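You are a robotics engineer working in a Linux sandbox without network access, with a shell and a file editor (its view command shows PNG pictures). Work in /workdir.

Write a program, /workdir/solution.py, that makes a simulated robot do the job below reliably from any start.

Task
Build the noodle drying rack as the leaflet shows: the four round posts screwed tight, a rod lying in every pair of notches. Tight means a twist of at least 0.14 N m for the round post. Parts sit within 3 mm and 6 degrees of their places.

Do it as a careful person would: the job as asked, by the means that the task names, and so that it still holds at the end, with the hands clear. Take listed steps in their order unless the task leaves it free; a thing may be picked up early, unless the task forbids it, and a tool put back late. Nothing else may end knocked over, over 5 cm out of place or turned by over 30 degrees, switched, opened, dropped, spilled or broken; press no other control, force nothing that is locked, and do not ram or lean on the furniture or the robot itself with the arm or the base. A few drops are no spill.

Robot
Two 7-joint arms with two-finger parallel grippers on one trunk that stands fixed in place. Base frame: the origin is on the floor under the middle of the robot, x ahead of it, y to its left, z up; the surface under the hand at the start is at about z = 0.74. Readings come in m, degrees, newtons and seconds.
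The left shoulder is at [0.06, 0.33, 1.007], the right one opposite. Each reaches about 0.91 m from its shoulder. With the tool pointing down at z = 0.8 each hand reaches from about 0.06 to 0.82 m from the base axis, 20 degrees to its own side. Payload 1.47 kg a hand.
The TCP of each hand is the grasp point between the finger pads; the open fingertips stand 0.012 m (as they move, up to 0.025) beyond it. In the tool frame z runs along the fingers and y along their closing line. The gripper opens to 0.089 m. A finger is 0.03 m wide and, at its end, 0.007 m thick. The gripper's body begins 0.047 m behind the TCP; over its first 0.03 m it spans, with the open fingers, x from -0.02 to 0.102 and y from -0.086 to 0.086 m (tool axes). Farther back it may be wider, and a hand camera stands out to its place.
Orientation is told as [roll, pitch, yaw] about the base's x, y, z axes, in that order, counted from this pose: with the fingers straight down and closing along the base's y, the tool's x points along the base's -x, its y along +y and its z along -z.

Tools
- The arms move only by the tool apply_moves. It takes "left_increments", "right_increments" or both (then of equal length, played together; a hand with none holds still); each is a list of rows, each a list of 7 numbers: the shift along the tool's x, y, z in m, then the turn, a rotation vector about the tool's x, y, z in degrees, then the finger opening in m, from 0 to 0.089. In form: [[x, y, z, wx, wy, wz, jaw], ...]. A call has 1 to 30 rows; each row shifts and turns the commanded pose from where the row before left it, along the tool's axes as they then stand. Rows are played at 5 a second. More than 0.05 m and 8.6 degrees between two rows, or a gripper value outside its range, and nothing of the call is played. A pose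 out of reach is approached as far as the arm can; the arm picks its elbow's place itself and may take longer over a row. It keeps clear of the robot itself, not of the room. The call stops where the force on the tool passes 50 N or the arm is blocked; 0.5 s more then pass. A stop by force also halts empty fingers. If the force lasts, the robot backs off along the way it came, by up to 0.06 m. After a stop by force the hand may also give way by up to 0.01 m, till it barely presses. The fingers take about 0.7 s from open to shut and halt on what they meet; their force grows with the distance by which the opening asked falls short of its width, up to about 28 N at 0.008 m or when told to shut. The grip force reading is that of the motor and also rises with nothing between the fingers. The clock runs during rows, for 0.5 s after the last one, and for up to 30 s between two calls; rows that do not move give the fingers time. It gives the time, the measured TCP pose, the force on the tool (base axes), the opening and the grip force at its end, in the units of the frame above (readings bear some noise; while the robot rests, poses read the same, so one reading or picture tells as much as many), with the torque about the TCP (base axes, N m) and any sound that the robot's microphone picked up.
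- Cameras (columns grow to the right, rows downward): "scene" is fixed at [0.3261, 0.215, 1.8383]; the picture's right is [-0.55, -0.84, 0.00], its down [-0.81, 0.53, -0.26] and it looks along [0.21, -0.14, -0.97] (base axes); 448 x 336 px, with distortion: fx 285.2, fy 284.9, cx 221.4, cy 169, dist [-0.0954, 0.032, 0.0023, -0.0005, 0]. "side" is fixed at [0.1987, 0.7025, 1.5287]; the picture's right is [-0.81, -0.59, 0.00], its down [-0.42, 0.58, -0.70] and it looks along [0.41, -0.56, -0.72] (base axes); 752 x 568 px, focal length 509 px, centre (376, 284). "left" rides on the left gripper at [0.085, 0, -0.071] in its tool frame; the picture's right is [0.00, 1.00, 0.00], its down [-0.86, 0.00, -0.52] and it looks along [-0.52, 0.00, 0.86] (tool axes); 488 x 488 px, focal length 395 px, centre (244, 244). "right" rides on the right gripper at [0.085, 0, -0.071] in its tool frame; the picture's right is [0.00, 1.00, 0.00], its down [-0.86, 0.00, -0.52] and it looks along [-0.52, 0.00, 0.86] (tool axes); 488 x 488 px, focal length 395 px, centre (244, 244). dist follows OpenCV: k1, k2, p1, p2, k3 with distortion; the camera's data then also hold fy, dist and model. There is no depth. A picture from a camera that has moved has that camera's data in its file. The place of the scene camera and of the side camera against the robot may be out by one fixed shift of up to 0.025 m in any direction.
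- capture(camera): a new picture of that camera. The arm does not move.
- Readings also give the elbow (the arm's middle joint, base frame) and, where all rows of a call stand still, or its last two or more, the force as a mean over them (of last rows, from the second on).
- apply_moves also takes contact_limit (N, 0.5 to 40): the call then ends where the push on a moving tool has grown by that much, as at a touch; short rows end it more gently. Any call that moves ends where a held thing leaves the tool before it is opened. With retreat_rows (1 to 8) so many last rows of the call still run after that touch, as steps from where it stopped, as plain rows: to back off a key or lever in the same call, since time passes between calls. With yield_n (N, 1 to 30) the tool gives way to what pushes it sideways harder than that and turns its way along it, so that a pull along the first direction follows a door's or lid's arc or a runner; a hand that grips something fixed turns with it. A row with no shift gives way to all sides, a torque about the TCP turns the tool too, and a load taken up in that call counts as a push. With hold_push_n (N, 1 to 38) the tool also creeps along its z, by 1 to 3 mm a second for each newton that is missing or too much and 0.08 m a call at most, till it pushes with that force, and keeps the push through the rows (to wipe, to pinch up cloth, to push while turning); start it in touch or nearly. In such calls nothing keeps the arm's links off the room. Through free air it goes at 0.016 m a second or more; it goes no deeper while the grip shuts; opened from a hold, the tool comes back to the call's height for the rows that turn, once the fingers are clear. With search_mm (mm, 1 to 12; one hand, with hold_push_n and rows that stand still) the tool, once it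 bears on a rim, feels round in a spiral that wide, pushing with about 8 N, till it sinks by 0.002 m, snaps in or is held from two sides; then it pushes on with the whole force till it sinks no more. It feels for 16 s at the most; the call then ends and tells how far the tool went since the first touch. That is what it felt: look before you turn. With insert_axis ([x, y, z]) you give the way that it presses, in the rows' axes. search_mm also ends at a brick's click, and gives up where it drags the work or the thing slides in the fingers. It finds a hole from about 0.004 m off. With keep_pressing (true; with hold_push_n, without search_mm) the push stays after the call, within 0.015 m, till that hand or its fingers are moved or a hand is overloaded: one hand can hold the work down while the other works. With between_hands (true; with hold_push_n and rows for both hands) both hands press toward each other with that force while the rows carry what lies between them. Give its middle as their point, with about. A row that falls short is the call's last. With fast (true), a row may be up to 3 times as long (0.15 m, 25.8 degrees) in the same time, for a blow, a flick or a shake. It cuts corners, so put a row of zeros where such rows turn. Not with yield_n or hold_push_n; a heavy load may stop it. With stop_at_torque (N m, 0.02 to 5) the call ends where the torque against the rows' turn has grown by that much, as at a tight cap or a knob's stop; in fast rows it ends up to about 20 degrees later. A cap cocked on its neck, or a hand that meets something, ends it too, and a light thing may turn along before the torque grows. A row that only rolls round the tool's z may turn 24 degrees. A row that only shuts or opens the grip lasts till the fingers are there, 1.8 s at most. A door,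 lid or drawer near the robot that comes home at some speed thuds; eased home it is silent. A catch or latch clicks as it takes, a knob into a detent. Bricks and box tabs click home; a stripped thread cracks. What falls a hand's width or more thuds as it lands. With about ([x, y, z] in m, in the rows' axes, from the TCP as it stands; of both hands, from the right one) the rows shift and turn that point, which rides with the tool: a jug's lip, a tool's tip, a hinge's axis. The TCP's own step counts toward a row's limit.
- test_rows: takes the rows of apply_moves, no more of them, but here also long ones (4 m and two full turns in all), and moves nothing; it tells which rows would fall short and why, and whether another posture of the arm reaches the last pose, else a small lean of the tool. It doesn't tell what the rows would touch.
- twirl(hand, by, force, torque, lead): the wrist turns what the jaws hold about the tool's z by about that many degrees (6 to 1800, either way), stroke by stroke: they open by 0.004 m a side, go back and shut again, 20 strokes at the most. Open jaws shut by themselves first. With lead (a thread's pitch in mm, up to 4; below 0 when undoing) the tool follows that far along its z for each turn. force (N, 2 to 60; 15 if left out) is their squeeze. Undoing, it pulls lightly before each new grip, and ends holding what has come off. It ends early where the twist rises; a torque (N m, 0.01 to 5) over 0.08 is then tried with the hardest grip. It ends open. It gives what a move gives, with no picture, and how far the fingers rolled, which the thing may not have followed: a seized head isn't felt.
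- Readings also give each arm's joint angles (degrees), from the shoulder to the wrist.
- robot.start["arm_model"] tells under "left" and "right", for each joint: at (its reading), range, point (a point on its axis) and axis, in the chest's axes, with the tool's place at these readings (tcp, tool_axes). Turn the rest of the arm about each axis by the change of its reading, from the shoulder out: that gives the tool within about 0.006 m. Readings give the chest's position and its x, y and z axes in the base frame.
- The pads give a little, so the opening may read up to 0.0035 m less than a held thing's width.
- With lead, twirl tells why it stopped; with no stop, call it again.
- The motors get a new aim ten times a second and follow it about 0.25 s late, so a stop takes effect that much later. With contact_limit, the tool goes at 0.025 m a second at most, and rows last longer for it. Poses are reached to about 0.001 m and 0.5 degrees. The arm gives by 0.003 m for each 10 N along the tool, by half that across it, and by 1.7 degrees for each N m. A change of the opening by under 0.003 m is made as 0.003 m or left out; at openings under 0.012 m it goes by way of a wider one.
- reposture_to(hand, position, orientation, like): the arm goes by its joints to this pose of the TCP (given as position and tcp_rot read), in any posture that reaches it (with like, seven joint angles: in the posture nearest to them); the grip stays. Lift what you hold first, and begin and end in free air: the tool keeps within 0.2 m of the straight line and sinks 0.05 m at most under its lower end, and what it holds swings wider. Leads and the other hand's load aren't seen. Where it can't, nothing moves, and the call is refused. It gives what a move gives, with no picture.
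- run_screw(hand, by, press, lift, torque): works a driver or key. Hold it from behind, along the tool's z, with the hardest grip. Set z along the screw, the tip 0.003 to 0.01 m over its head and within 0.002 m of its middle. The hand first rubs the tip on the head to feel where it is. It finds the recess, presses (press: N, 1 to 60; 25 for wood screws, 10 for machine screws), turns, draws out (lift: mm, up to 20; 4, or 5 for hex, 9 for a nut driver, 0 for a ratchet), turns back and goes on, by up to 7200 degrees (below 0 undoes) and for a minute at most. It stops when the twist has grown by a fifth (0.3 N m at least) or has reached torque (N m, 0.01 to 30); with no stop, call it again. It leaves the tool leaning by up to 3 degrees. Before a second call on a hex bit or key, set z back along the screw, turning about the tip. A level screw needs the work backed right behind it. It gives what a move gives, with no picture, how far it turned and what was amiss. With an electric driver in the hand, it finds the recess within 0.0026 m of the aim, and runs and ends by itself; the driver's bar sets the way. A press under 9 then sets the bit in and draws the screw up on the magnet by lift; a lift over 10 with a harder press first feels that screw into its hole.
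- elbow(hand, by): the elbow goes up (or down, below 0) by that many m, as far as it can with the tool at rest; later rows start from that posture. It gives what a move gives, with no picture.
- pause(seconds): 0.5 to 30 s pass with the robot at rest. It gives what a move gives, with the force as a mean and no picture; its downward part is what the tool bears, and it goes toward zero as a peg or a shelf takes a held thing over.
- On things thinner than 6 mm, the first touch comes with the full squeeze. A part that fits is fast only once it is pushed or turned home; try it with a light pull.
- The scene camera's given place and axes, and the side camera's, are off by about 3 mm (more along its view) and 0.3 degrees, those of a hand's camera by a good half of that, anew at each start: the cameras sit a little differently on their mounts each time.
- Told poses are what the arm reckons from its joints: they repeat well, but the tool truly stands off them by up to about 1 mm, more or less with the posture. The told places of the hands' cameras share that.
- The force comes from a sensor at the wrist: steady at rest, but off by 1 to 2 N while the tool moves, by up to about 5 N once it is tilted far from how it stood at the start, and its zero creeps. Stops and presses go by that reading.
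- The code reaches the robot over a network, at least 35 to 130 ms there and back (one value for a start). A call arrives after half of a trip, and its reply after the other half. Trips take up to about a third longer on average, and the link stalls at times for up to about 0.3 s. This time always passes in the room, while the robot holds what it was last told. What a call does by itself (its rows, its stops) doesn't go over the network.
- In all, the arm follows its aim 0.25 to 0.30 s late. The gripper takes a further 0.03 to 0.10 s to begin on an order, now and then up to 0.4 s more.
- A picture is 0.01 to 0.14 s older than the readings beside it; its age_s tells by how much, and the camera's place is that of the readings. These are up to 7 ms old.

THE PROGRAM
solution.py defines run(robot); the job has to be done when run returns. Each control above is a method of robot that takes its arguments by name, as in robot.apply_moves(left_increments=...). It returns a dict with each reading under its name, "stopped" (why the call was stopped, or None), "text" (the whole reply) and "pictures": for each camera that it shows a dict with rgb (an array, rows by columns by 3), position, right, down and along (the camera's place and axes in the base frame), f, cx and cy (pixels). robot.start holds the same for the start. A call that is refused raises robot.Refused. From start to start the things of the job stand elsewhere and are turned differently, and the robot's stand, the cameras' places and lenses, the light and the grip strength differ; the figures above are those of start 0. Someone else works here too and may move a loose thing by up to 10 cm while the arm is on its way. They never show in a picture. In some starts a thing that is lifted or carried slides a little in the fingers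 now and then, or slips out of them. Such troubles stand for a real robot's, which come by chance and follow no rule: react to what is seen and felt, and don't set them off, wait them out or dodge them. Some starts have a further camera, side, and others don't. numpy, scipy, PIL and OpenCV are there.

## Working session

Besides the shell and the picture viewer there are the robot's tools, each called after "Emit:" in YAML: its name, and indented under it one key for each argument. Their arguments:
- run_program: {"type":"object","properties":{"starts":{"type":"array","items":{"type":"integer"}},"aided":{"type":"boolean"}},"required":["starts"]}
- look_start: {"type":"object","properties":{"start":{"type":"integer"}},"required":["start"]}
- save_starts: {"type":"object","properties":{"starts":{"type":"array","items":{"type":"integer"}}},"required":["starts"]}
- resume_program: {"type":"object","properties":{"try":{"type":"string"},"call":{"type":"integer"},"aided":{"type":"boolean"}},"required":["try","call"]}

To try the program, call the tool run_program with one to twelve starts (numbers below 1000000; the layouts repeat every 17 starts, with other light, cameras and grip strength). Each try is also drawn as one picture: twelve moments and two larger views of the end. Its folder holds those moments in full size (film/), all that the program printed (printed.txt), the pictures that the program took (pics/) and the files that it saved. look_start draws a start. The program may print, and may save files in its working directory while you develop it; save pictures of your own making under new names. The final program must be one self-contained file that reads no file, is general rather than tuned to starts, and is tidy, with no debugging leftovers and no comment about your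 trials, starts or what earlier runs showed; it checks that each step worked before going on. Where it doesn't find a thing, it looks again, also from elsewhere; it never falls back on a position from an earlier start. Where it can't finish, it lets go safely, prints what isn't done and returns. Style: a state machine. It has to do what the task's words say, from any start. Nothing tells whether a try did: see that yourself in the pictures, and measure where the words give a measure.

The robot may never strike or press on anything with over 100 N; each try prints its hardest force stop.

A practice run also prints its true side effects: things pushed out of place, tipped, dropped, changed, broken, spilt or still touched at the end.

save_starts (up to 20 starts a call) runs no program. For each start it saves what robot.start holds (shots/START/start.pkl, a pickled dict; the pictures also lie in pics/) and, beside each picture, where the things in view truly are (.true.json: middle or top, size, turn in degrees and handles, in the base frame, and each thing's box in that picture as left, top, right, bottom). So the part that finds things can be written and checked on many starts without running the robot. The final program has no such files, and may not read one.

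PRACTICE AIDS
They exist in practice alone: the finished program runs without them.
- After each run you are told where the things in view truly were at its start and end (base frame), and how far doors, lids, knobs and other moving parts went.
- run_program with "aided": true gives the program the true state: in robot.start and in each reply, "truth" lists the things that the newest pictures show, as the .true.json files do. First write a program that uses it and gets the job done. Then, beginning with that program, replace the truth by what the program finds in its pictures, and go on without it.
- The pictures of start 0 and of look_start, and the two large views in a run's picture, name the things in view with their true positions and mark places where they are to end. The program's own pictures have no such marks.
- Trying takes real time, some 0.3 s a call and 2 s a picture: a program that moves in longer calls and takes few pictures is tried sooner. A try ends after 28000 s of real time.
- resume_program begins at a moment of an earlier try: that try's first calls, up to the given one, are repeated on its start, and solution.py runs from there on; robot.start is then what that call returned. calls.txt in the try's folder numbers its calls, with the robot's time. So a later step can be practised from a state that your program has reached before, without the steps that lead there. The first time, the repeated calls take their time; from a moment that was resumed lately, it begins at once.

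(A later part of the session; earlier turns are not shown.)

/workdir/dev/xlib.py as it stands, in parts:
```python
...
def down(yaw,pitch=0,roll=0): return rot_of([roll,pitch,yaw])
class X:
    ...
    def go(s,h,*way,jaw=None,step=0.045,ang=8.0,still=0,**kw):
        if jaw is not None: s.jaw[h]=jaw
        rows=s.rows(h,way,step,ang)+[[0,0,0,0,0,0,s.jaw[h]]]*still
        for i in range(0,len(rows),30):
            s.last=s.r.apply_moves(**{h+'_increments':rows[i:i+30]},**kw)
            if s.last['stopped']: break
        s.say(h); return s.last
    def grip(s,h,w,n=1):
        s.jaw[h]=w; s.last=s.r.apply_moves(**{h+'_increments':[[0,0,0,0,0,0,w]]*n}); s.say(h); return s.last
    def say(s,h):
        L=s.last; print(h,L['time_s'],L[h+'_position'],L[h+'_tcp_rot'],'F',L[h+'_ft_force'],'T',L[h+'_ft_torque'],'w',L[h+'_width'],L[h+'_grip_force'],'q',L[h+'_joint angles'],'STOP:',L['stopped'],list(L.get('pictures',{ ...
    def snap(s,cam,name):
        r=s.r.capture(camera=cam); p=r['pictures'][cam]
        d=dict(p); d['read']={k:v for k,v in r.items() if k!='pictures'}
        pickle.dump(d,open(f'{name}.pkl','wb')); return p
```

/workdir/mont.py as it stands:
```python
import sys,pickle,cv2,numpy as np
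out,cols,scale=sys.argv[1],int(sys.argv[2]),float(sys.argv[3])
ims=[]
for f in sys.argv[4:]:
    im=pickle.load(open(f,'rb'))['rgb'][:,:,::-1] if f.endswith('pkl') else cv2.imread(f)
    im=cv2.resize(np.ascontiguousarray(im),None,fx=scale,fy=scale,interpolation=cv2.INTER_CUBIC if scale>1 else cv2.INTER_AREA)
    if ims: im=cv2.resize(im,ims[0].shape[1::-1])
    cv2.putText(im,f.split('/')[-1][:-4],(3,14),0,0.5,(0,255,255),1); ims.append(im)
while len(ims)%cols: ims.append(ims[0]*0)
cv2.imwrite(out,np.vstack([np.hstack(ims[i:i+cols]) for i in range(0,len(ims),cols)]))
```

View /workdir/v/a.png

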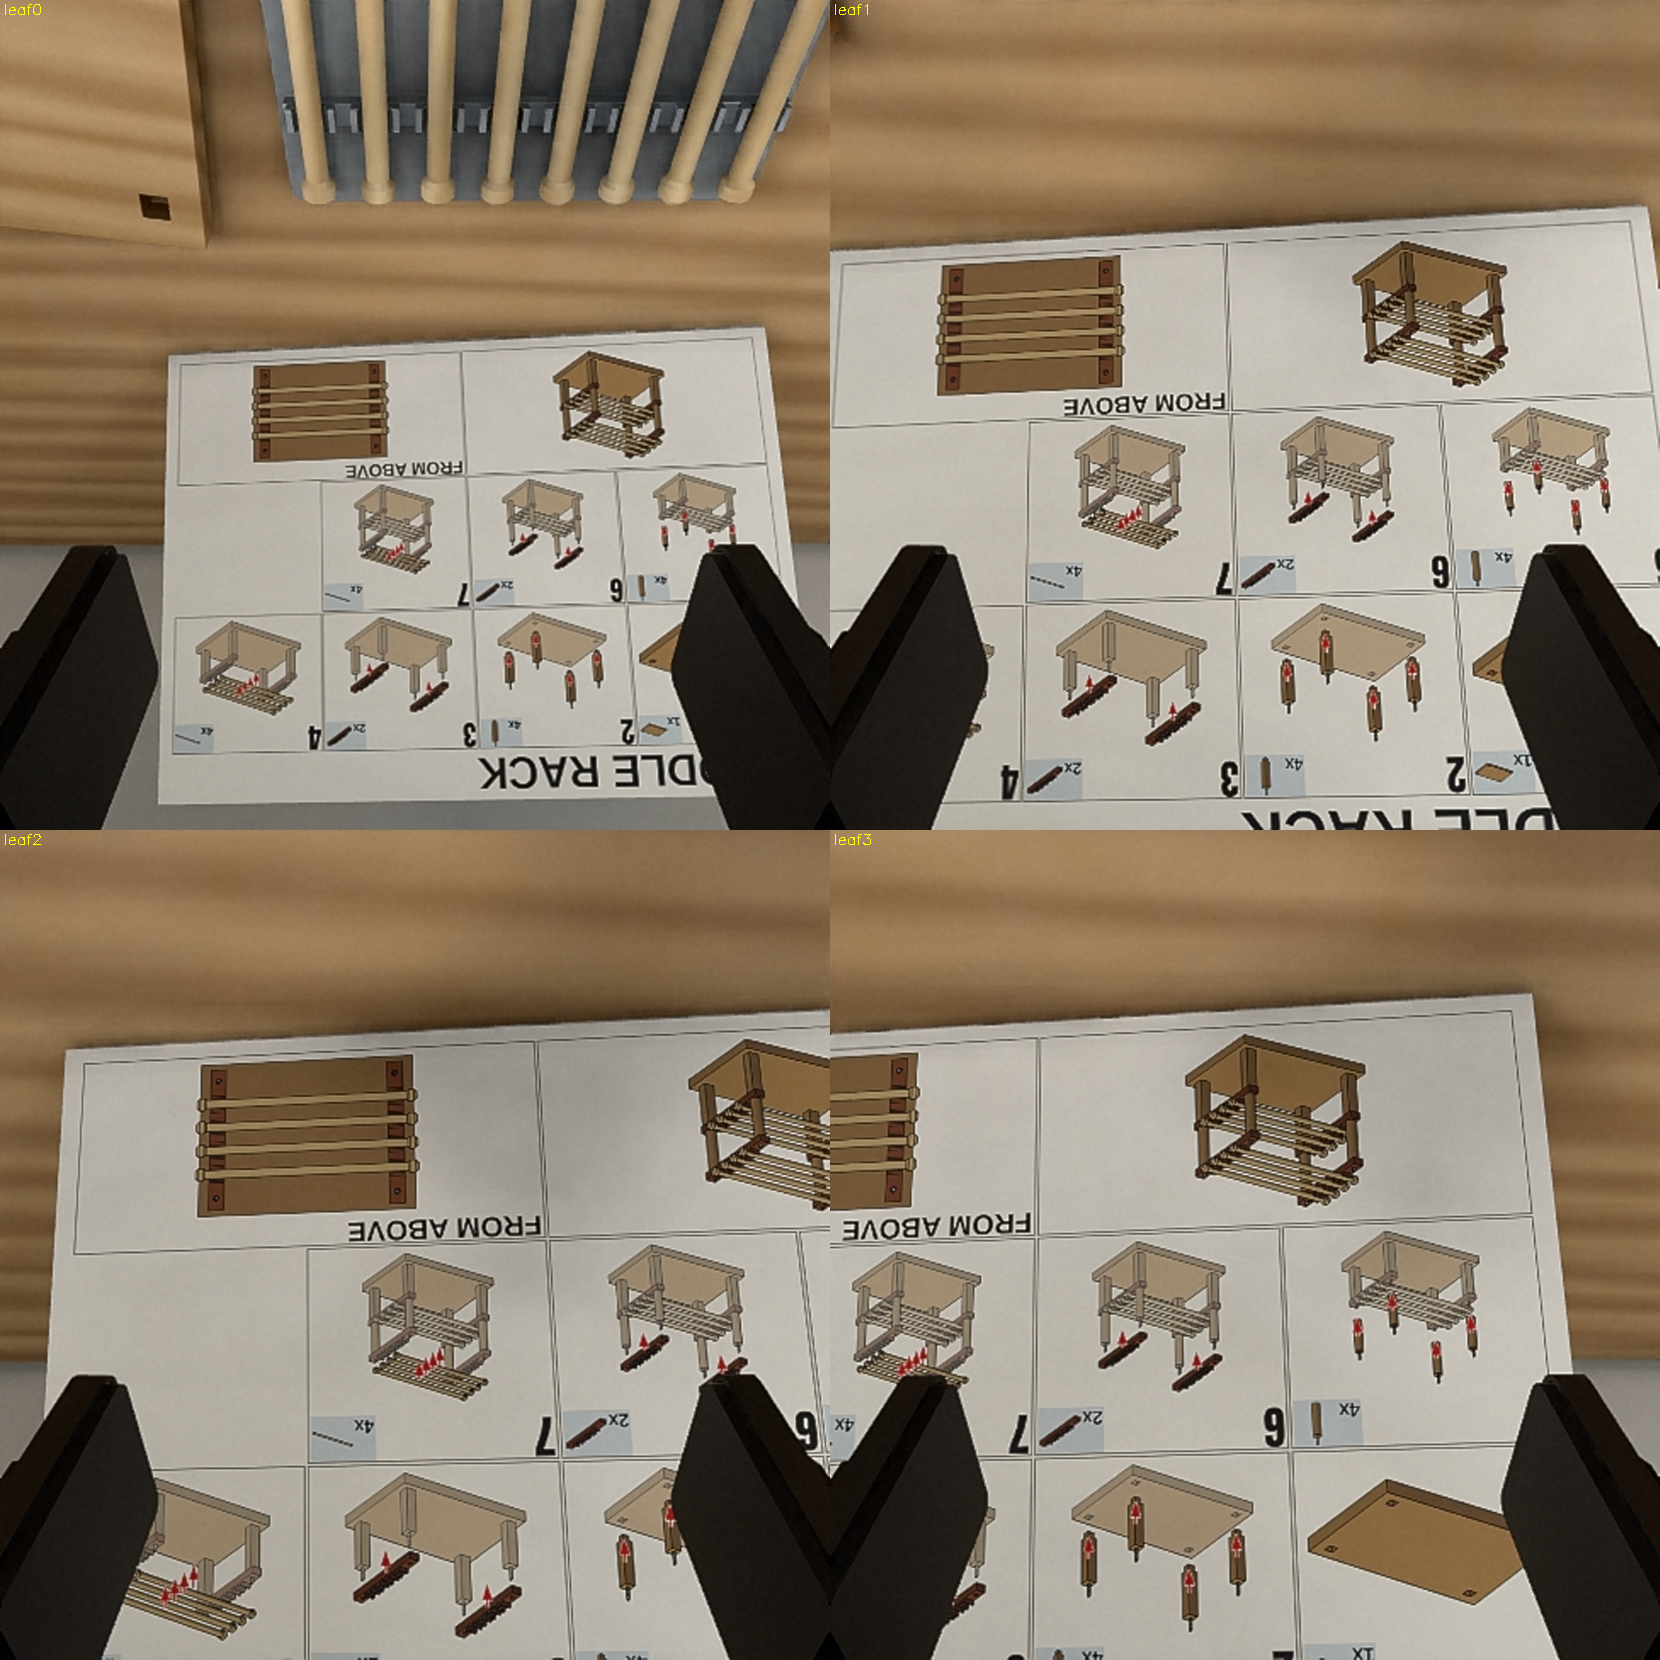

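View /workdir/v/b.png

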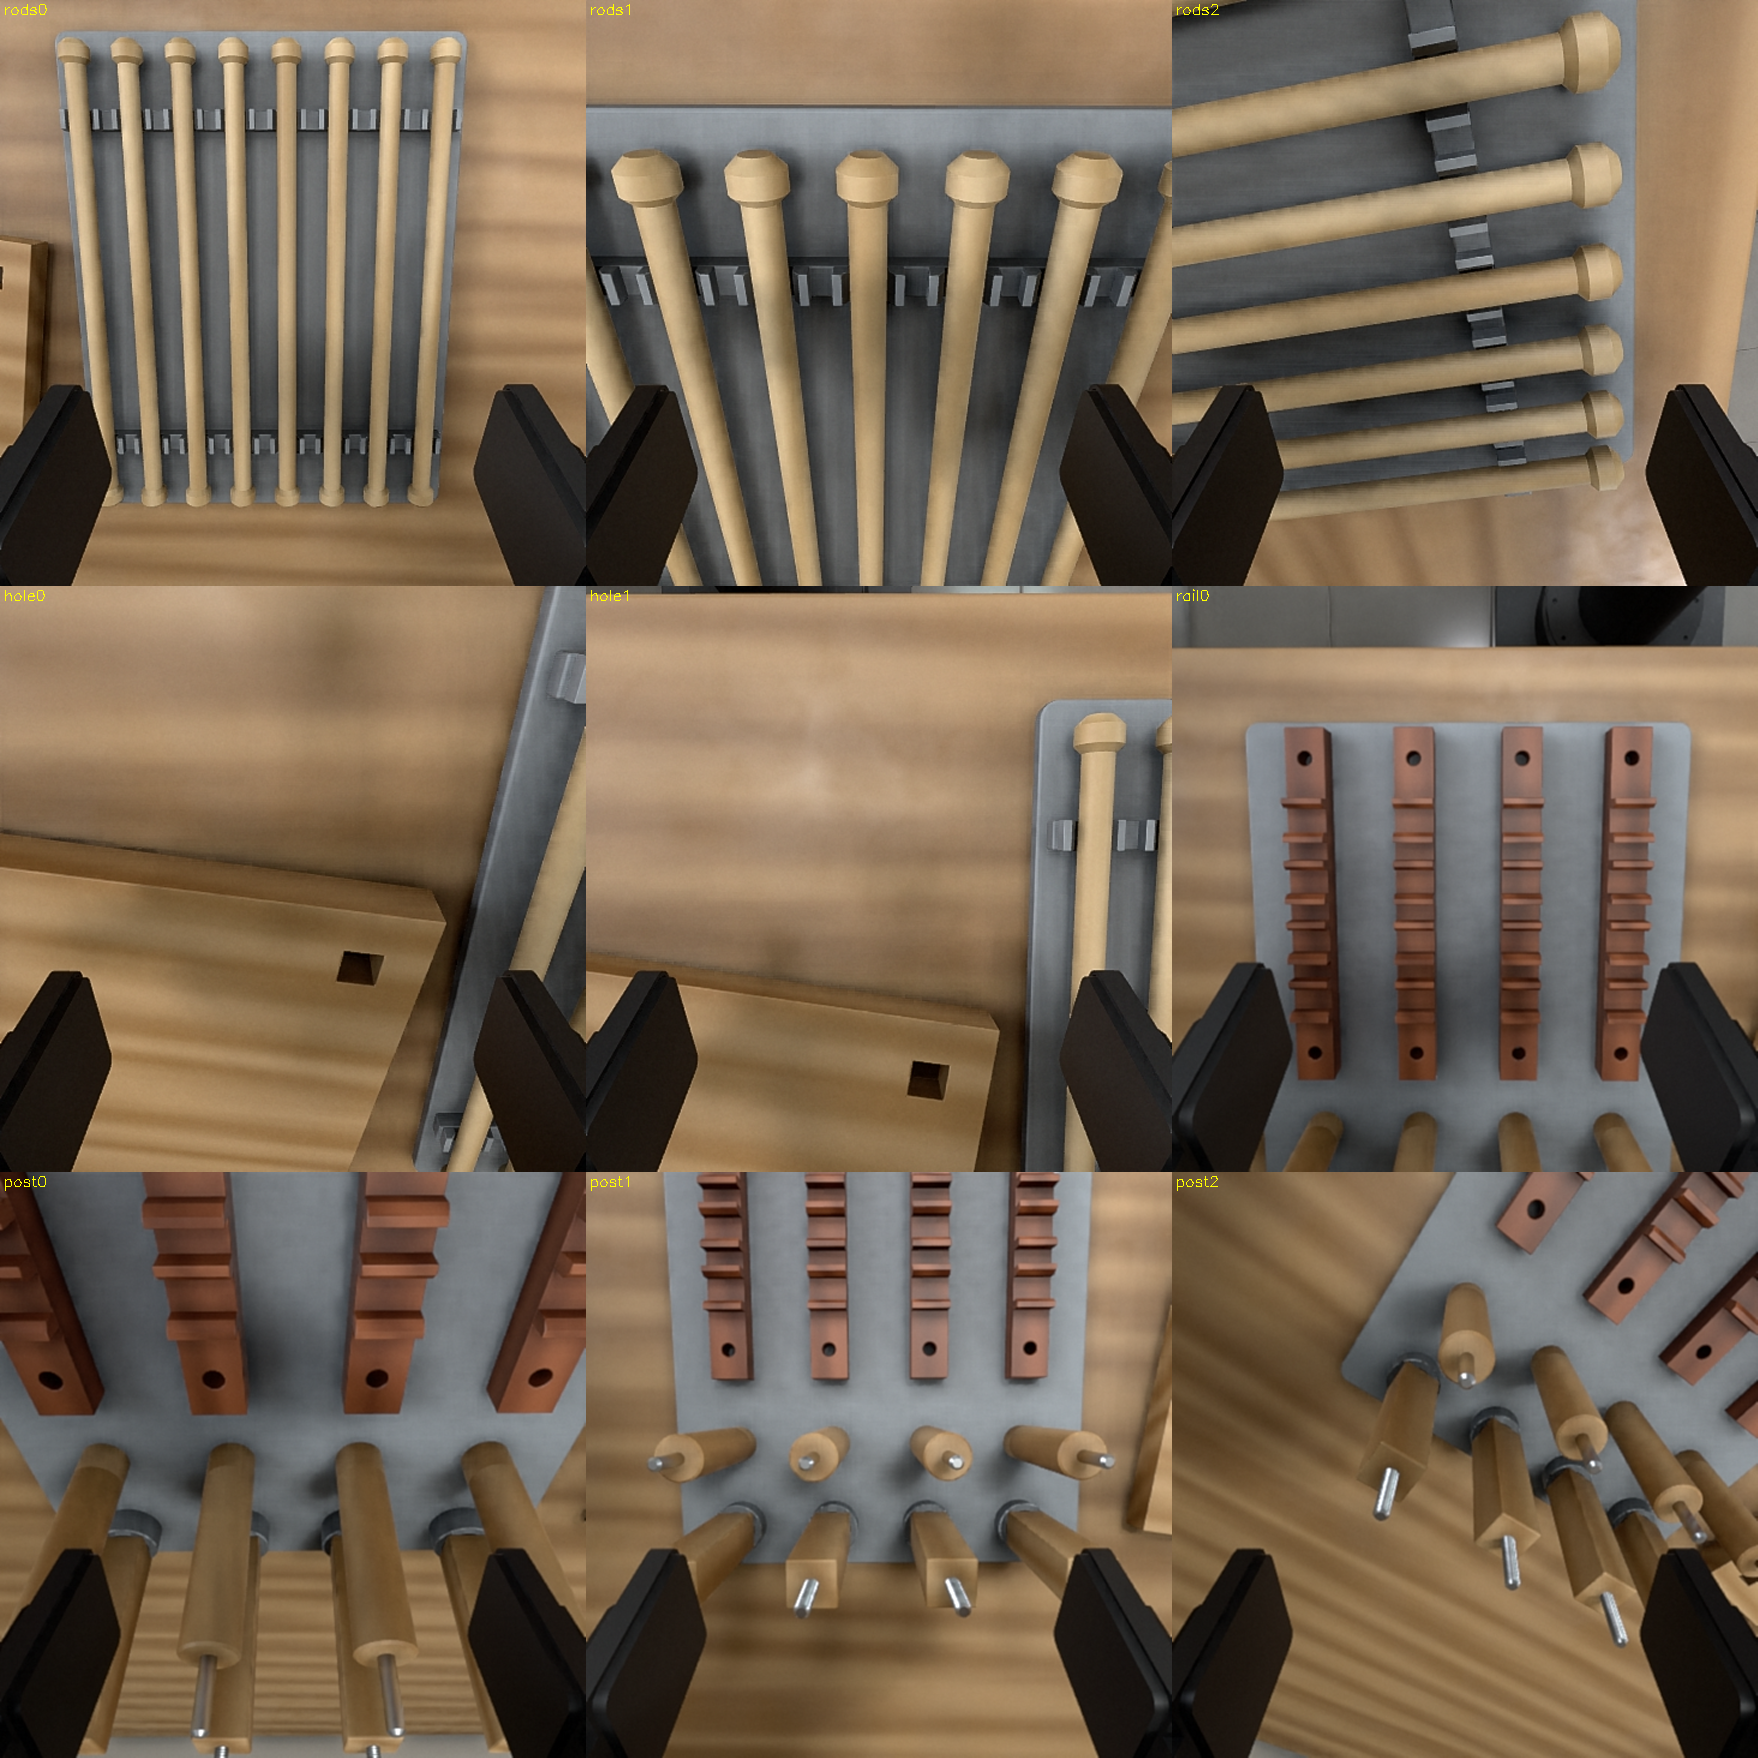

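```bash
cd /workdir; python3 - <<'E'
import pickle,cv2,numpy as np
R='runs/003_start0/'
a=pickle.load(open(R+'leaf2.pkl','rb'))['rgb'][::-1,::-1,::-1]
b=pickle.load(open(R+'leaf3.pkl','rb'))['rgb'][::-1,::-1,::-1]
A=cv2.resize(np.ascontiguousarray(a[250:370,220:390]),None,fx=4.5,fy=4.5,interpolation=cv2.INTER_LANCZOS4)
B=cv2.resize(np.ascontiguousarray(b[255:375,130:300]),None,fx=4.5,fy=4.5,interpolation=cv2.INTER_LANCZOS4)
C=cv2.resize(np.ascontiguousarray(b[5:125,220:390]),None,fx=4.5,fy=4.5,interpolation=cv2.INTER_LANCZOS4)
D=cv2.resize(np.ascontiguousarray(b[135:255,110:280]),None,fx=4.5,fy=4.5,interpolation=cv2.INTER_LANCZOS4)
cv2.imwrite('v/a.png',np.vstack([np.hstack([A,B]),np.hstack([C,D])]))
E
```

```text
(no output)
```

View /workdir/v/a.png

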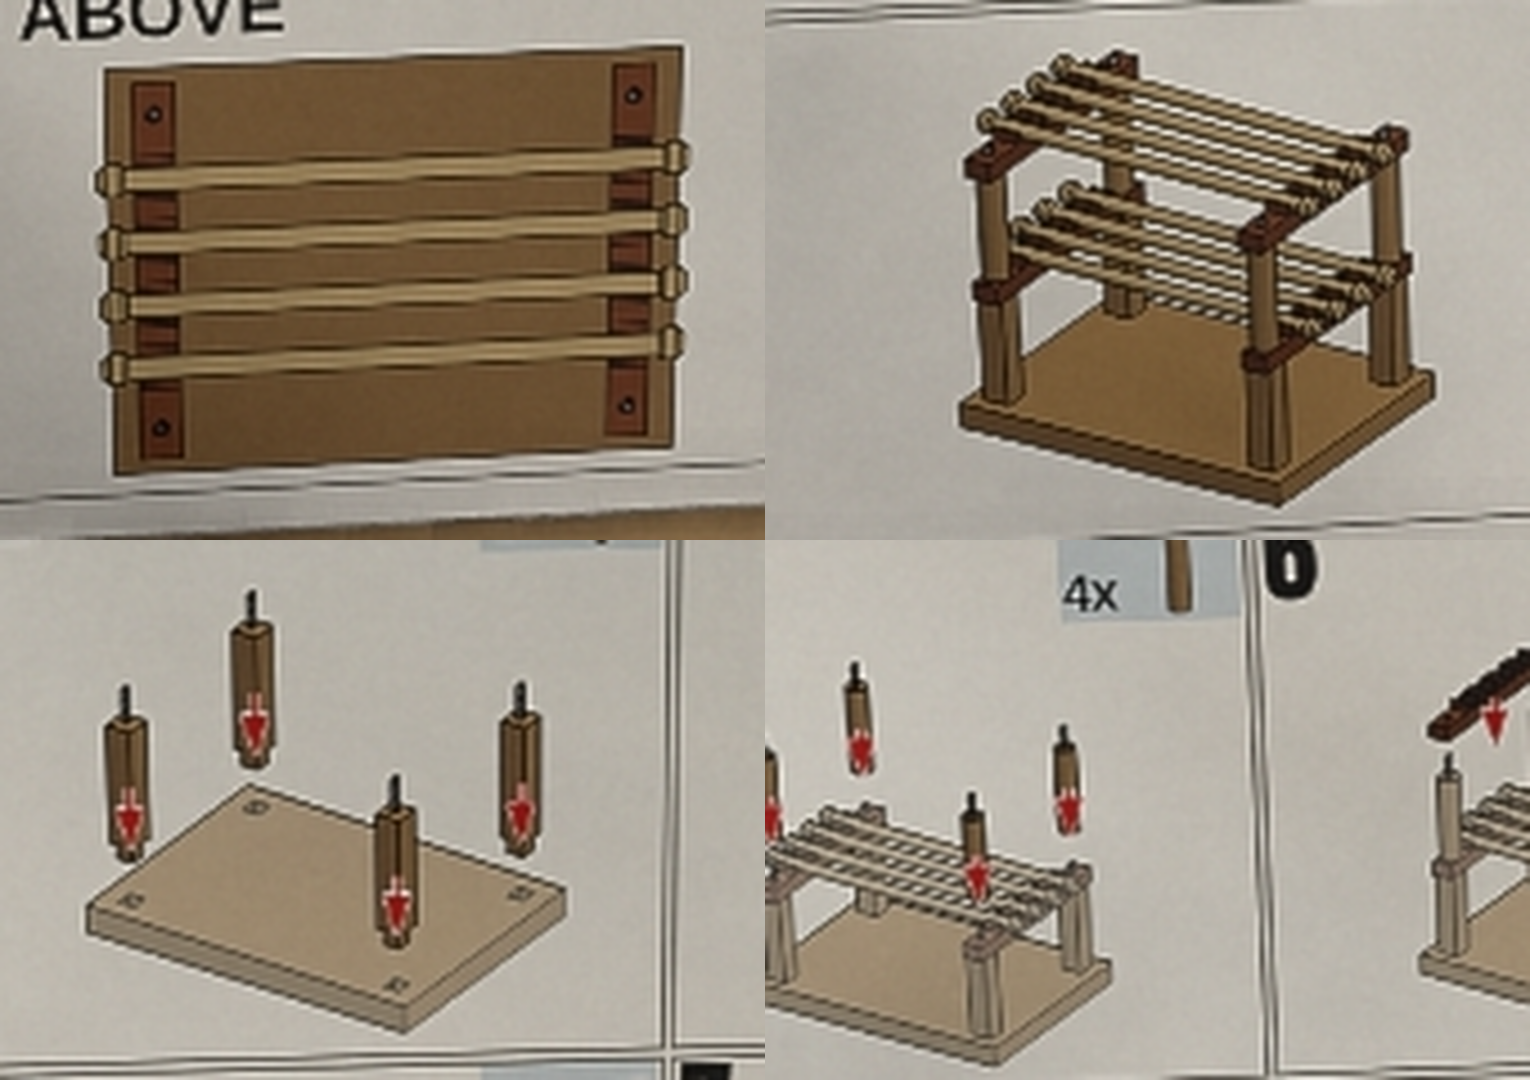

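```bash
cd /workdir; cat > dev/geo.py <<'E'
import pickle,cv2,numpy as np
def load(f): return pickle.load(open(f,'rb'))
def proj(c,P):
    d=np.asarray(P,float)-c['position']; z=d@c['along']
    return np.stack([c['cx']-.5+c['f']*(d@c['right'])/z, c['cy']-.5+c['f']*(d@c['down'])/z],-1)
def ortho(c,z,x0,x1,y0,y1,res=0.0002,grid=0.01):
    xs=np.arange(x0,x1,res); ys=np.arange(y0,y1,res)
    Y,Xg=np.meshgrid(ys,xs,indexing='ij')
    uv=proj(c,np.stack([Xg,Y,0*Xg+z],-1)).astype(np.float32)
    im=cv2.remap(np.ascontiguousarray(c['rgb'][:,:,::-1]),uv[...,0],uv[...,1],cv2.INTER_CUBIC)
    for x in np.arange(np.ceil(x0/grid)*grid,x1,grid):
        i=int(round((x-x0)/res)); cv2.line(im,(i,0),(i,10),(0,255,255),1); cv2.putText(im,f'{x*1000:.0f}',(i-10,22),0,0.35,(0,255,255))
    for y in np.arange(np.ceil(y0/grid)*grid,y1,grid):
        i=int(round((y-y0)/res)); cv2.line(im,(0,i),(10,i),(0,255,255),1); cv2.putText(im,f'{y*1000:.0f}',(12,i+4),0,0.35,(0,255,255))
    return im
E
cat > dev/e2.py <<'E'
def run(robot):
    x=X(robot)
    x.go('left',([0.40,0.4,1.0],down(0,0)))
    # a rail, seen in the air by the other hand
    x.go('right',([0.448,-0.19,0.85],down(0)),jaw=0.04)
    x.go('right',([0.448,-0.19,0.766],down(0)),step=0.02); x.snap('right','r_pre')
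    x.grip('right',0.0); x.snap('right','r_grip')
    x.go('right',([0.448,-0.19,0.9],down(0)),([0.45,-0.02,0.9],down(0))); x.snap('right','r_up')
    x.go('left',([0.45,0.2,0.97],down(0,0,-40)),([0.45,0.14,0.9],down(0,0,-90))); x.snap('left','r_side')
    x.go('left',([0.40,0.10,0.9],down(0,0,-90))); x.snap('left','r_side2')
    x.go('right',([0.448,-0.19,0.9],down(0)),([0.448,-0.19,0.78],down(0)))
    x.go('right',([0.448,-0.19,0.76],down(0)),contact_limit=4)
    x.grip('right',0.04); x.go('right',([0.448,-0.19,0.95],down(0)))
    # round post
    x.go('right',([0.593,-0.19,0.92],down(0))); x.snap('right','o_above')
    x.go('right',([0.593,-0.19,0.82],down(0)),step=0.02); x.snap('right','o_pre')
    x.grip('right',0.0); x.snap('right','o_grip')
    x.go('right',([0.593,-0.19,0.97],down(0)),([0.45,-0.02,0.94],down(0))); x.snap('right','o_up'); x.snap('left','o_side')
    x.go('right',([0.45,-0.04,0.94],down(0,0,45))); x.snap('left','o_side2')
    x.go('right',([0.45,-0.02,0.97],down(0)),([0.593,-0.19,0.97],down(0)),([0.593,-0.19,0.835],down(0)))
    x.go('right',([0.593,-0.19,0.81],down(0)),contact_limit=4)
    x.grip('right',0.04); x.go('right',([0.593,-0.19,0.95],down(0)))
    # square post
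    x.go('right',([0.643,-0.19,0.95],down(0))); x.snap('right','s_above')
    x.go('right',([0.643,-0.19,0.85],down(0)),step=0.02); x.snap('right','s_pre')
    x.grip('right',0.0); x.snap('right','s_grip')
    x.go('right',([0.643,-0.19,1.0],down(0)),([0.45,-0.02,0.96],down(0))); x.snap('right','s_up'); x.snap('left','s_side')
    x.go('right',([0.45,-0.0,1.0],down(0))); x.snap('left','s_side2')
    x.go('right',([0.45,-0.04,0.96],down(0,0,45))); x.snap('left','s_side3')
    x.go('right',([0.45,-0.04,0.96],down(0)))
    x.go('left',([0.45,0.2,0.97],down(0,0,-40)),([0.40,0.4,1.0],down(0,0)))
    a=np.radians(-99); c=np.array([0.558,0.048]); h=c+0.125*np.array([np.cos(a),np.sin(a)])-0.085*np.array([-np.sin(a),np.cos(a)])
    x.go('right',([*h,0.88],down(-9))); x.snap('right','s_over')
    x.go('right',([*h,0.84],down(-9)),contact_limit=6); x.snap('right','s_touch')
    r=x.go('right',still=3,hold_push_n=15,search_mm=4); print(r['text']); x.snap('right','s_in')
    x.grip('right',0.05); x.snap('right','s_rel')
    x.go('right',([*h,0.98],down(-9)))
    for t in x.last['truth']: 
        if 'post' in t['name'] or 'base' in t['name']: print(t)
E
cat dev/xlib.py dev/e2.py > solution.py; python3 - <<'E'
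import sys; sys.path.insert(0,'dev')
from geo import *
R='runs/003_start0/'
a=ortho(load(R+'rail0.pkl'),0.762,0.33,0.66,-0.335,-0.225)
b=ortho(load(R+'post1.pkl'),0.828,0.33,0.66,-0.335,-0.225)
c=ortho(load(R+'post1.pkl'),0.748,0.33,0.66,-0.335,-0.225)
cv2.imwrite('v/a.png',np.vstack([a,b,c]))
E
```

```text
(no output)
```

View /workdir/v/a.png

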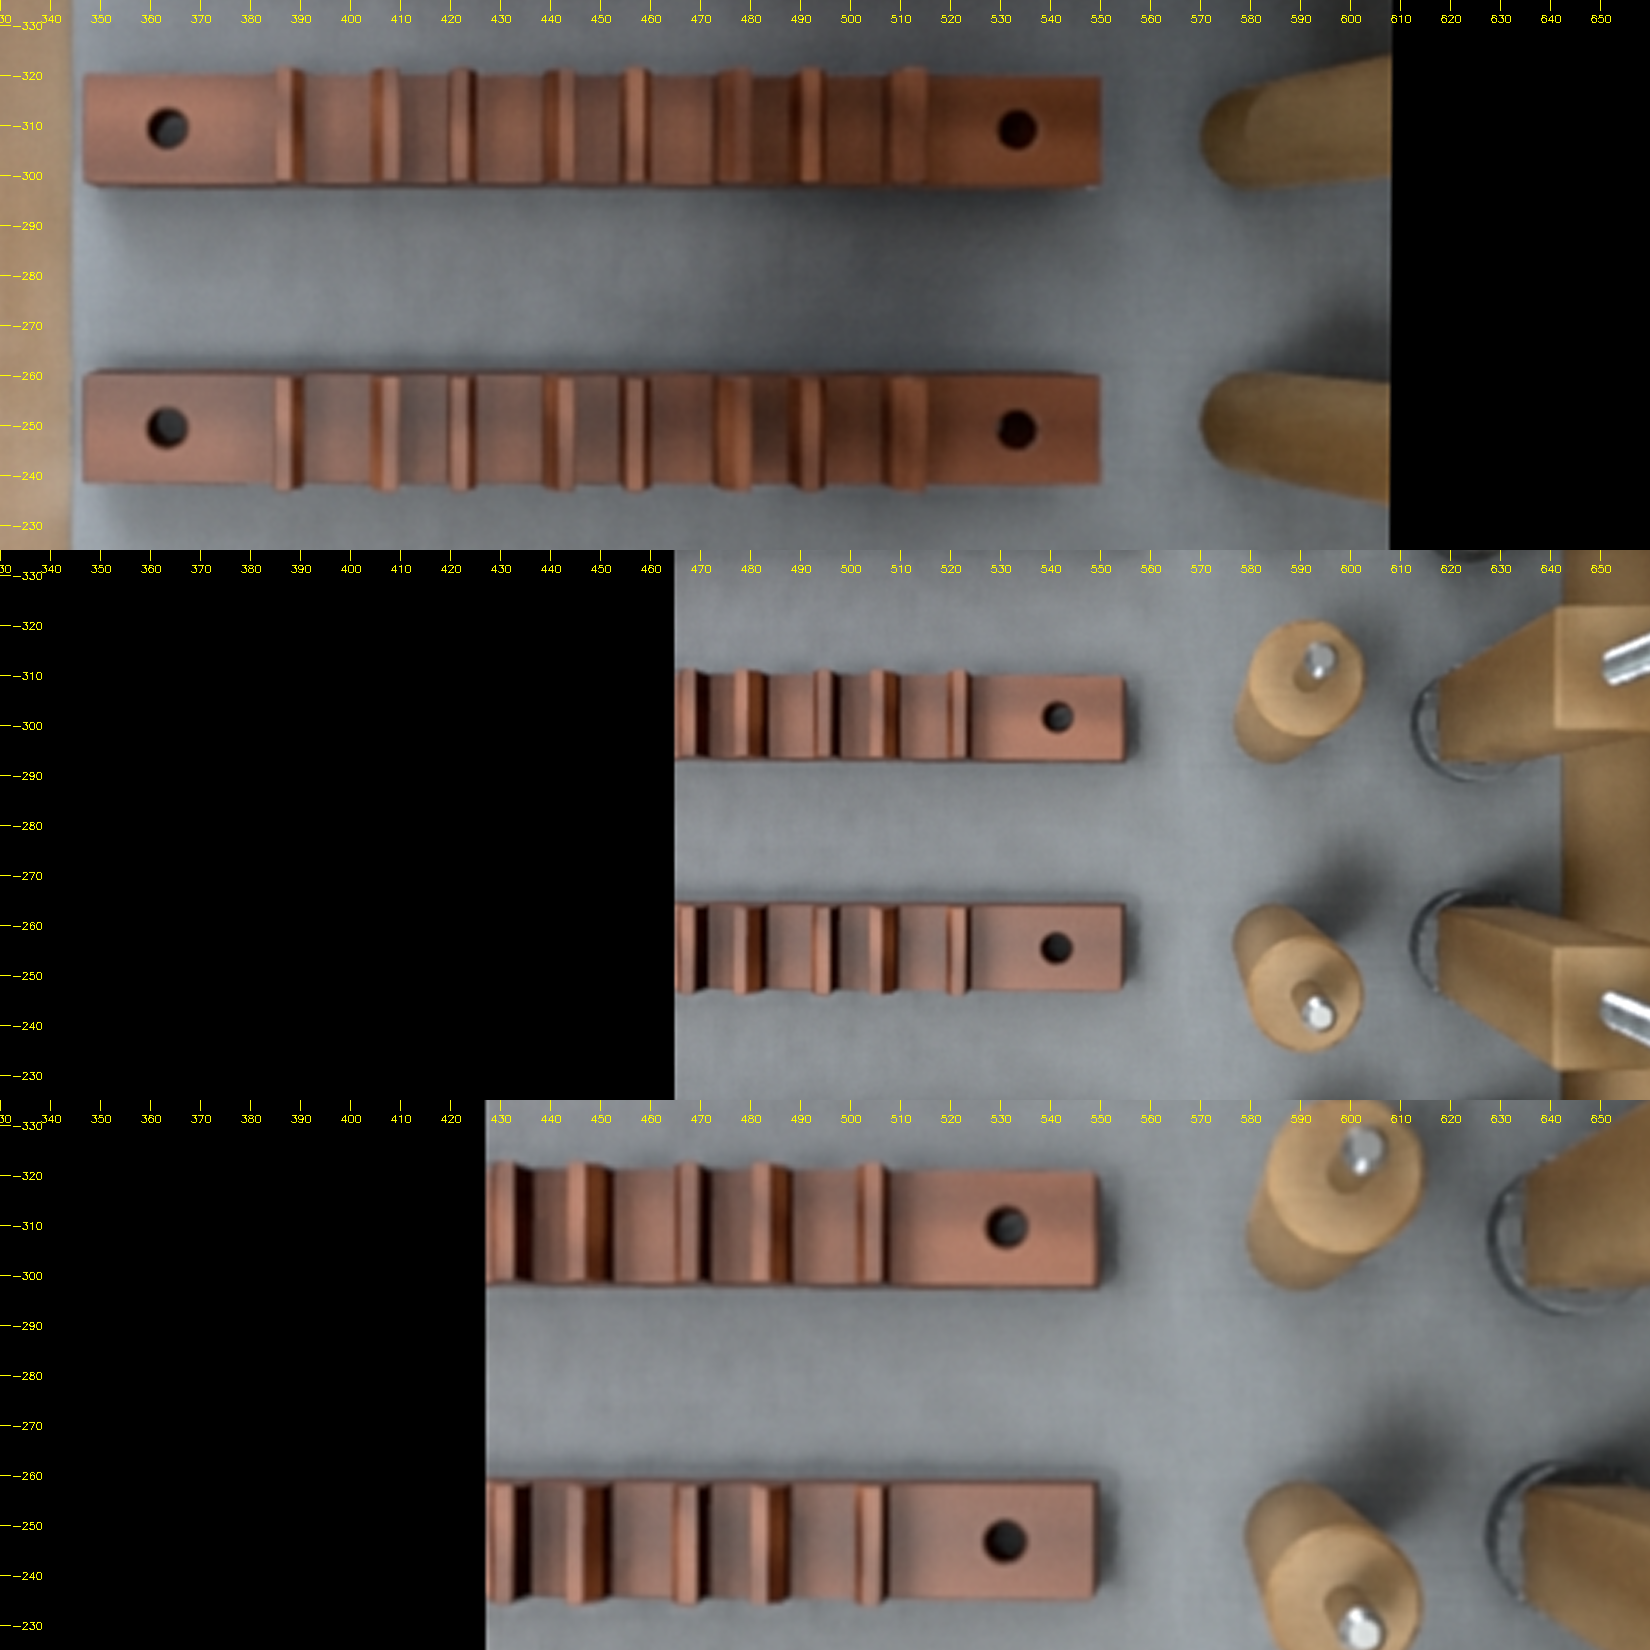

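```bash
cd /workdir; sed -i 's/0\.593/0.589/g' dev/e2.py; sed -i "s/'q',L\[h+'_joint angles'\],'STOP:',L\['stopped'\],list(L.get('pictures',{})))/'q',[round(a) for a in L[h+'_joint angles']],L['stopped'] or '')/" dev/xlib.py; cat dev/xlib.py dev/e2.py > solution.py
```

```text
(no output)
```

Emit:
run_program:
  starts: [0]
  aided: true

```text
start 0: the program ran to its end; ended at 76 s after 55 calls; force stops 1, the hardest at 50 N; side effects: none; picture: runs/004_start0/film.png
truly, at the start (base frame, m): noodle rack base middle [0.558, 0.048, 0.753], turned -99.0 degrees; square post middle [0.643, -0.19, 0.817], turned -90.0 degrees; square post middle [0.643, -0.25, 0.817], turned -90.0 degrees; square post middle [0.643, -0.31, 0.817], turned -90.0 degrees; square post middle [0.643, -0.37, 0.817], turned -90.0 degrees; notched rail middle [0.448, -0.19, 0.76], turned -90.0 degrees; notched rail middle [0.448, -0.25, 0.76], turned -90.0 degrees; notched rail middle [0.448, -0.31, 0.76], turned -90.0 degrees; notched rail middle [0.448, -0.37, 0.76], turned -90.0 degrees; drying rod middle [0.505, 0.472, 0.762], turned 0.0 degrees; drying rod middle [0.505, 0.44, 0.762], turned 0.0 degrees; drying rod middle [0.505, 0.408, 0.762], turned 0.0 degrees; drying rod middle [0.505, 0.376, 0.762], turned 0.0 degrees; drying rod middle [0.505, 0.344, 0.762], turned 0.0 degrees; drying rod middle [0.505, 0.312, 0.762], turned 0.0 degrees; drying rod middle [0.505, 0.28, 0.762], turned 0.0 degrees
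truly, at the end (base frame, m): noodle rack base middle [0.558, 0.047, 0.753], turned -99.0 degrees; square post middle [0.455, -0.063, 0.82], turned -99.0 degrees; square post middle [0.643, -0.25, 0.817], turned -90.0 degrees; square post middle [0.643, -0.31, 0.817], turned -90.0 degrees; square post middle [0.643, -0.37, 0.817], turned -90.0 degrees; notched rail middle [0.445, -0.121, 0.752], turned -89.0 degrees; notched rail middle [0.448, -0.25, 0.76], turned -90.0 degrees; notched rail middle [0.448, -0.31, 0.76], turned -90.0 degrees; notched rail middle [0.448, -0.37, 0.76], turned -90.0 degrees; drying rod middle [0.505, 0.472, 0.762], turned 0.0 degrees; drying rod middle [0.505, 0.44, 0.762], turned 0.0 degrees; drying rod middle [0.505, 0.408, 0.762], turned 0.0 degrees; drying rod middle [0.505, 0.376, 0.762], turned 0.0 degrees; drying rod middle [0.505, 0.344, 0.762], turned 0.0 degrees; drying rod middle [0.505, 0.312, 0.762], turned 0.0 degrees; drying rod middle [0.505, 0.28, 0.762], turned 0.0 degrees
 T [0.08, -0.02, 0.0] w 0.022 27.5 q [151, -18, -114, 122, -20, 52, -122] 
right 55.6 [0.4552, -0.0626, 0.8529] [-0.1, -0.1, -8.8] F [0.6, -0.7, 0.3] T [-0.02, -0.02, 0.01] w 0.022 28.0 q [154, -22, -117, 124, -26, 49, -118] stopped in row 1 (right hand): the force on the tool changed by as much as was asked; the commanded pose now lies on the row's line, as far along as the tool got
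right 72.9 [0.4546, -0.0615, 0.8518] [-0.7, -0.2, -9.3] F [-0.3, -5.7, 9.6] T [-0.3, 0.18, 0.08] w 0.022 28.4 q [152, -24, -114, 123, -30, 51, -115] 
time_s: 72.9
left_position: [0.4002, 0.3997, 0.9991]
left_tcp_rot: [0.1, 0.2, -0.2]
left_ft_force: [0.0, -0.4, -0.2]
left_mean force: [-0.07, -0.38, -0.33]
left_ft_torque: [0.07, -0.01, 0.0]
left_width: 0.0889
left_grip_force: 0.0
left_joint angles: [65.4, -55.2, -54.8, 132.0, -42.1, 88.5, -152.1]
left_elbow: [0.0059, 0.551, 1.199]
right_position: [0.4546, -0.0615, 0.8518]
right_tcp_rot: [-0.7, -0.2, -9.3]
right_ft_force: [-0.3, -5.7, 9.6]
right_mean force: [0.06, -1.34, 7.53]
right_ft_torque: [-0.3, 0.18, 0.08]
right_width: 0.022
right_grip_force: 28.4
right_joint angles: [152.3, -24.2, -114.4, 122.9, -29.6, 51.0, -114.9]
right_elbow: [0.206, -0.3529, 1.265]
right joints allow a turn about the tool's z of: [300.0, -80.0]
the right tool went since the first touch: [-0.001, 0.0008, -0.0011]
chest position: [-0.0002, -0.0003, 1.0069]
chest axes: [[1.0, 0.0, 0.0001], [0.0, 1.0, 0.0001], [-0.0001, -0.0001, 1.0]]
stops so far: 1, the hardest at 50 N
right 74.7 [0.4546, -0.0616, 0.8519] [-0.7, -0.2, -9.3] F [0.1, -0.4, -0.1] T [0.07, 0.0, 0.0] w 0.05 0.2 q [152, -24, -114, 123, -30, 51, -115] 
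right 76.1 [0.4523, -0.0617, 0.976] [0.6, 0.0, -8.4] F [0.2, -0.5, 0.3] T [0.08, 0.02, 0.0] w 0.05 0.0 q [129, -12, -90, 115, -13, 65, -127] 
{'name': 'noodle rack base', 'centre': [0.558, 0.047, 0.753], 'size': [0.3, 0.22, 0.026], 'yaw': -99.0, 'tilt': 0, 'foot_top_z': [0.74, 0.766]}
{'name': 'square post', 'centre': [0.455, -0.063, 0.82], 'size': [0.022, 0.022, 0.137], 'yaw': -99.0, 'tilt': 0, 'foot_top_z': [0.752, 0.889]}
{'name': 'square post', 'centre': [0.643, -0.25, 0.817], 'size': [0.022, 0.022, 0.137], 'yaw': -90.0, 'tilt': 0, 'foot_top_z': [0.748, 0.885]}
{'name': 'square post', 'centre': [0.643, -0.31, 0.817], 'size': [0.022, 0.022, 0.137], 'yaw': -90.0, 'tilt': 0, 'foot_top_z': [0.748, 0.885]}
{'name': 'square post', 'centre': [0.643, -0.37, 0.817], 'size': [0.022, 0.022, 0.137], 'yaw': -90.0, 'tilt': 0, 'foot_top_z': [0.748, 0.885]}
```

```bash
cd /workdir; R=runs/004_start0; cut -c1-330 $R/printed.txt | head -34; python3 mont.py v/a.png 4 1.0 $R/r_{pre,grip,side,side2}.pkl $R/o_{pre,up,side,side2}.pkl $R/s_{pre,up,side,side2,side3,over,touch,rel}.pkl
```

```text
left 2.2 [0.4, 0.4005, 0.9998] [-0.2, 0.1, 0.0] F [-0.1, -0.3, -0.1] T [0.05, -0.01, 0.0] w 0.0889 0.0 q [34, -33, -38, 135, -20, 73, -173] 
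right 3.9 [0.4479, -0.1906, 0.8505] [0.0, 0.2, -0.1] F [0.4, -0.1, 0.1] T [0.03, 0.05, -0.02] w 0.0395 0.1 q [106, -6, -86, 138, -8, 43, -154] 
right 5.7 [0.4482, -0.1896, 0.7721] [0.1, 0.3, -0.1] F [-0.4, -0.7, 1.4] T [0.03, 0.02, -0.01] w 0.0395 0.4 q [139, -22, -122, 139, -35, 34, -135] stopped in row 5 (right hand): the force on the tool passed its limit at 50 N (the readings are from after the stop); the commanded pose is now the measured one
right 7.0 [0.4485, -0.1893, 0.7737] [0.0, 0.2, 0.0] F [-2.0, -2.1, 6.5] T [0.04, 0.08, 0.07] w 0.022 27.9 q [139, -22, -121, 139, -35, 34, -135] 
right 9.0 [0.451, -0.0506, 0.8992] [0.0, 0.3, -0.1] F [0.0, 0.0, 0.3] T [0.0, -0.01, -0.01] w 0.0 23.1 q [100, 17, -68, 120, 19, 56, -159] stopped in row 7 (right hand): the held thing left the tool; the commanded pose is now the measured one
left 12.3 [0.4498, 0.1399, 0.8997] [-90.0, -0.2, 0.1] F [0.6, -0.4, -0.3] T [-0.04, -0.01, -0.08] w 0.0889 0.0 q [88, -107, -107, 141, -27, 39, -175] 
left 13.4 [0.3992, 0.0996, 0.9001] [-90.0, 0.2, -0.1] F [0.1, -0.2, -0.1] T [0.0, 0.0, -0.02] w 0.0889 0.1 q [87, -105, -112, 151, -31, 30, -174] 
right 15.7 [0.4471, -0.1903, 0.78] [-0.1, 0.3, 0.1] F [0.1, -0.1, 0.1] T [0.03, 0.01, 0.0] w 0.0 22.6 q [136, -21, -119, 139, -33, 35, -136] 
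right 17.0 [0.449, -0.1901, 0.7722] [-0.1, 0.2, 0.1] F [-0.4, -0.6, 0.6] T [0.05, 0.0, 0.0] w 0.0 22.2 q [138, -23, -121, 139, -36, 35, -134] stopped in row 1 (right hand): the force on the tool changed by as much as was asked; the commanded pose now lies on the row's line, as far along as the tool got
right 18.2 [0.4484, -0.1899, 0.7718] [0.0, 0.2, 0.1] F [0.4, 0.1, 0.4] T [0.07, 0.03, 0.0] w 0.0399 0.1 q [138, -23, -121, 139, -36, 34, -134] 
right 19.6 [0.4469, -0.1907, 0.9498] [0.1, -0.3, -0.1] F [0.2, -0.6, 0.2] T [0.08, 0.03, -0.01] w 0.0399 0.0 q [88, -24, -63, 130, -24, 63, -141] 
right 21.2 [0.589, -0.1891, 0.9207] [0.0, 0.1, -0.1] F [-0.1, -0.3, -0.1] T [0.04, -0.03, 0.01] w 0.0399 0.1 q [143, -31, -118, 102, -30, 66, -145] 
right 23.1 [0.5911, -0.1892, 0.8267] [-1.0, -0.6, 0.0] F [-0.9, 0.1, 12.9] T [-0.73, -0.04, -0.05] w 0.0409 3.0 q [148, -39, -125, 106, -40, 56, -139] 
right 24.5 [0.5921, -0.1887, 0.8293] [-1.4, -0.8, -0.1] F [0.0, 0.1, 16.1] T [-0.74, 0.0, -0.02] w 0.022 28.2 q [148, -39, -125, 106, -40, 56, -139] 
right 27.1 [0.4479, -0.0261, 0.935] [1.4, 0.8, 0.3] F [0.1, -0.7, -0.5] T [0.1, 0.02, 0.01] w 0.022 28.2 q [149, -19, -105, 115, -20, 61, -128] 
right 29.1 [0.4494, -0.0392, 0.941] [44.9, -0.4, -0.2] F [0.3, -0.4, -0.2] T [0.02, 0.02, 0.03] w 0.022 28.0 q [112, -45, -84, 140, -8, 25, -152] 
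right 32.8 [0.5899, -0.1897, 0.8337] [0.1, 0.1, 0.1] F [0.4, -0.3, -0.7] T [0.04, 0.05, 0.01] w 0.022 27.4 q [148, -37, -126, 106, -36, 56, -142] 
right 34.0 [0.5895, -0.1896, 0.8292] [0.0, 0.2, 0.1] F [-0.1, -0.7, 0.4] T [0.04, 0.04, 0.01] w 0.022 27.3 q [148, -38, -126, 106, -37, 56, -141] stopped in row 1 (right hand): the force on the tool changed by as much as was asked; the commanded pose now lies on the row's line, as far along as the tool got
right 35.0 [0.5895, -0.1896, 0.8292] [0.0, 0.2, 0.1] F [0.2, -0.3, 0.0] T [0.05, 0.02, 0.01] w 0.0395 0.0 q [148, -38, -126, 106, -37, 56, -141] 
right 36.2 [0.5884, -0.1905, 0.9502] [0.0, 0.1, 0.1] F [0.2, -1.0, 0.0] T [0.12, 0.04, -0.01] w 0.0395 0.0 q [143, -28, -117, 99, -27, 69, -147] 
right 37.2 [0.643, -0.1887, 0.9504] [-0.1, 0.1, 0.1] F [0.1, 0.3, 0.4] T [-0.05, 0.0, 0.0] w 0.0395 0.0 q [153, -39, -122, 83, -33, 76, -147] 
right 39.3 [0.6433, -0.1908, 0.8494] [0.1, 0.0, -0.1] F [0.2, -0.4, -0.2] T [0.06, 0.03, 0.0] w 0.0395 0.1 q [154, -45, -127, 91, -39, 64, -144] 
right 40.6 [0.6432, -0.1905, 0.8495] [0.2, 0.0, 0.0] F [0.1, -0.1, -0.1] T [0.05, 0.01, 0.01] w 0.022 28.4 q [154, -45, -127, 91, -39, 64, -144] 
right 43.4 [0.45, -0.0197, 0.9591] [-0.1, 0.0, 0.0] F [-0.2, -0.3, -0.5] T [0.05, -0.02, 0.0] w 0.022 27.8 q [152, -17, -108, 111, -18, 65, -128] 
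right 44.6 [0.4501, -0.0001, 1.0001] [-0.2, 0.0, -0.1] F [0.3, -0.4, -0.5] T [0.05, 0.03, 0.01] w 0.022 28.0 q [156, -19, -107, 103, -19, 73, -126] 
right 46.6 [0.4499, -0.0394, 0.9603] [45.3, -0.1, 0.0] F [-0.1, -0.3, -0.1] T [0.01, 0.01, 0.0] w 0.022 27.5 q [109, -40, -80, 138, 2, 28, -158] 
right 48.5 [0.4507, -0.0407, 0.9596] [-0.4, 0.1, -0.2] F [0.4, -0.4, -0.8] T [0.05, 0.05, 0.0] w 0.022 27.9 q [147, -12, -106, 113, -13, 64, -133] 
left 52.3 [0.4003, 0.3998, 0.9989] [0.1, 0.2, -0.2] F [0.2, -0.3, 0.0] T [0.05, 0.03, 0.01] w 0.0889 0.1 q [65, -55, -55, 132, -42, 88, -152] 
right 53.4 [0.4537, -0.061, 0.8807] [0.1, 0.0, -8.8] F [-0.1, -0.6, -0.7] T [0.08, -0.02, 0.0] w 0.022 27.5 q [151, -18, -114, 122, -20, 52, -122] 
right 55.6 [0.4552, -0.0626, 0.8529] [-0.1, -0.1, -8.8] F [0.6, -0.7, 0.3] T [-0.02, -0.02, 0.01] w 0.022 28.0 q [154, -22, -117, 124, -26, 49, -118] stopped in row 1 (right hand): the force on the tool changed by as much as was asked; the commanded pose now lies on the row's line, as far along as the tool got
right 72.9 [0.4546, -0.0615, 0.8518] [-0.7, -0.2, -9.3] F [-0.3, -5.7, 9.6] T [-0.3, 0.18, 0.08] w 0.022 28.4 q [152, -24, -114, 123, -30, 51, -115] 
time_s: 72.9
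left_position: [0.4002, 0.3997, 0.9991]
left_tcp_rot: [0.1, 0.2, -0.2]
```

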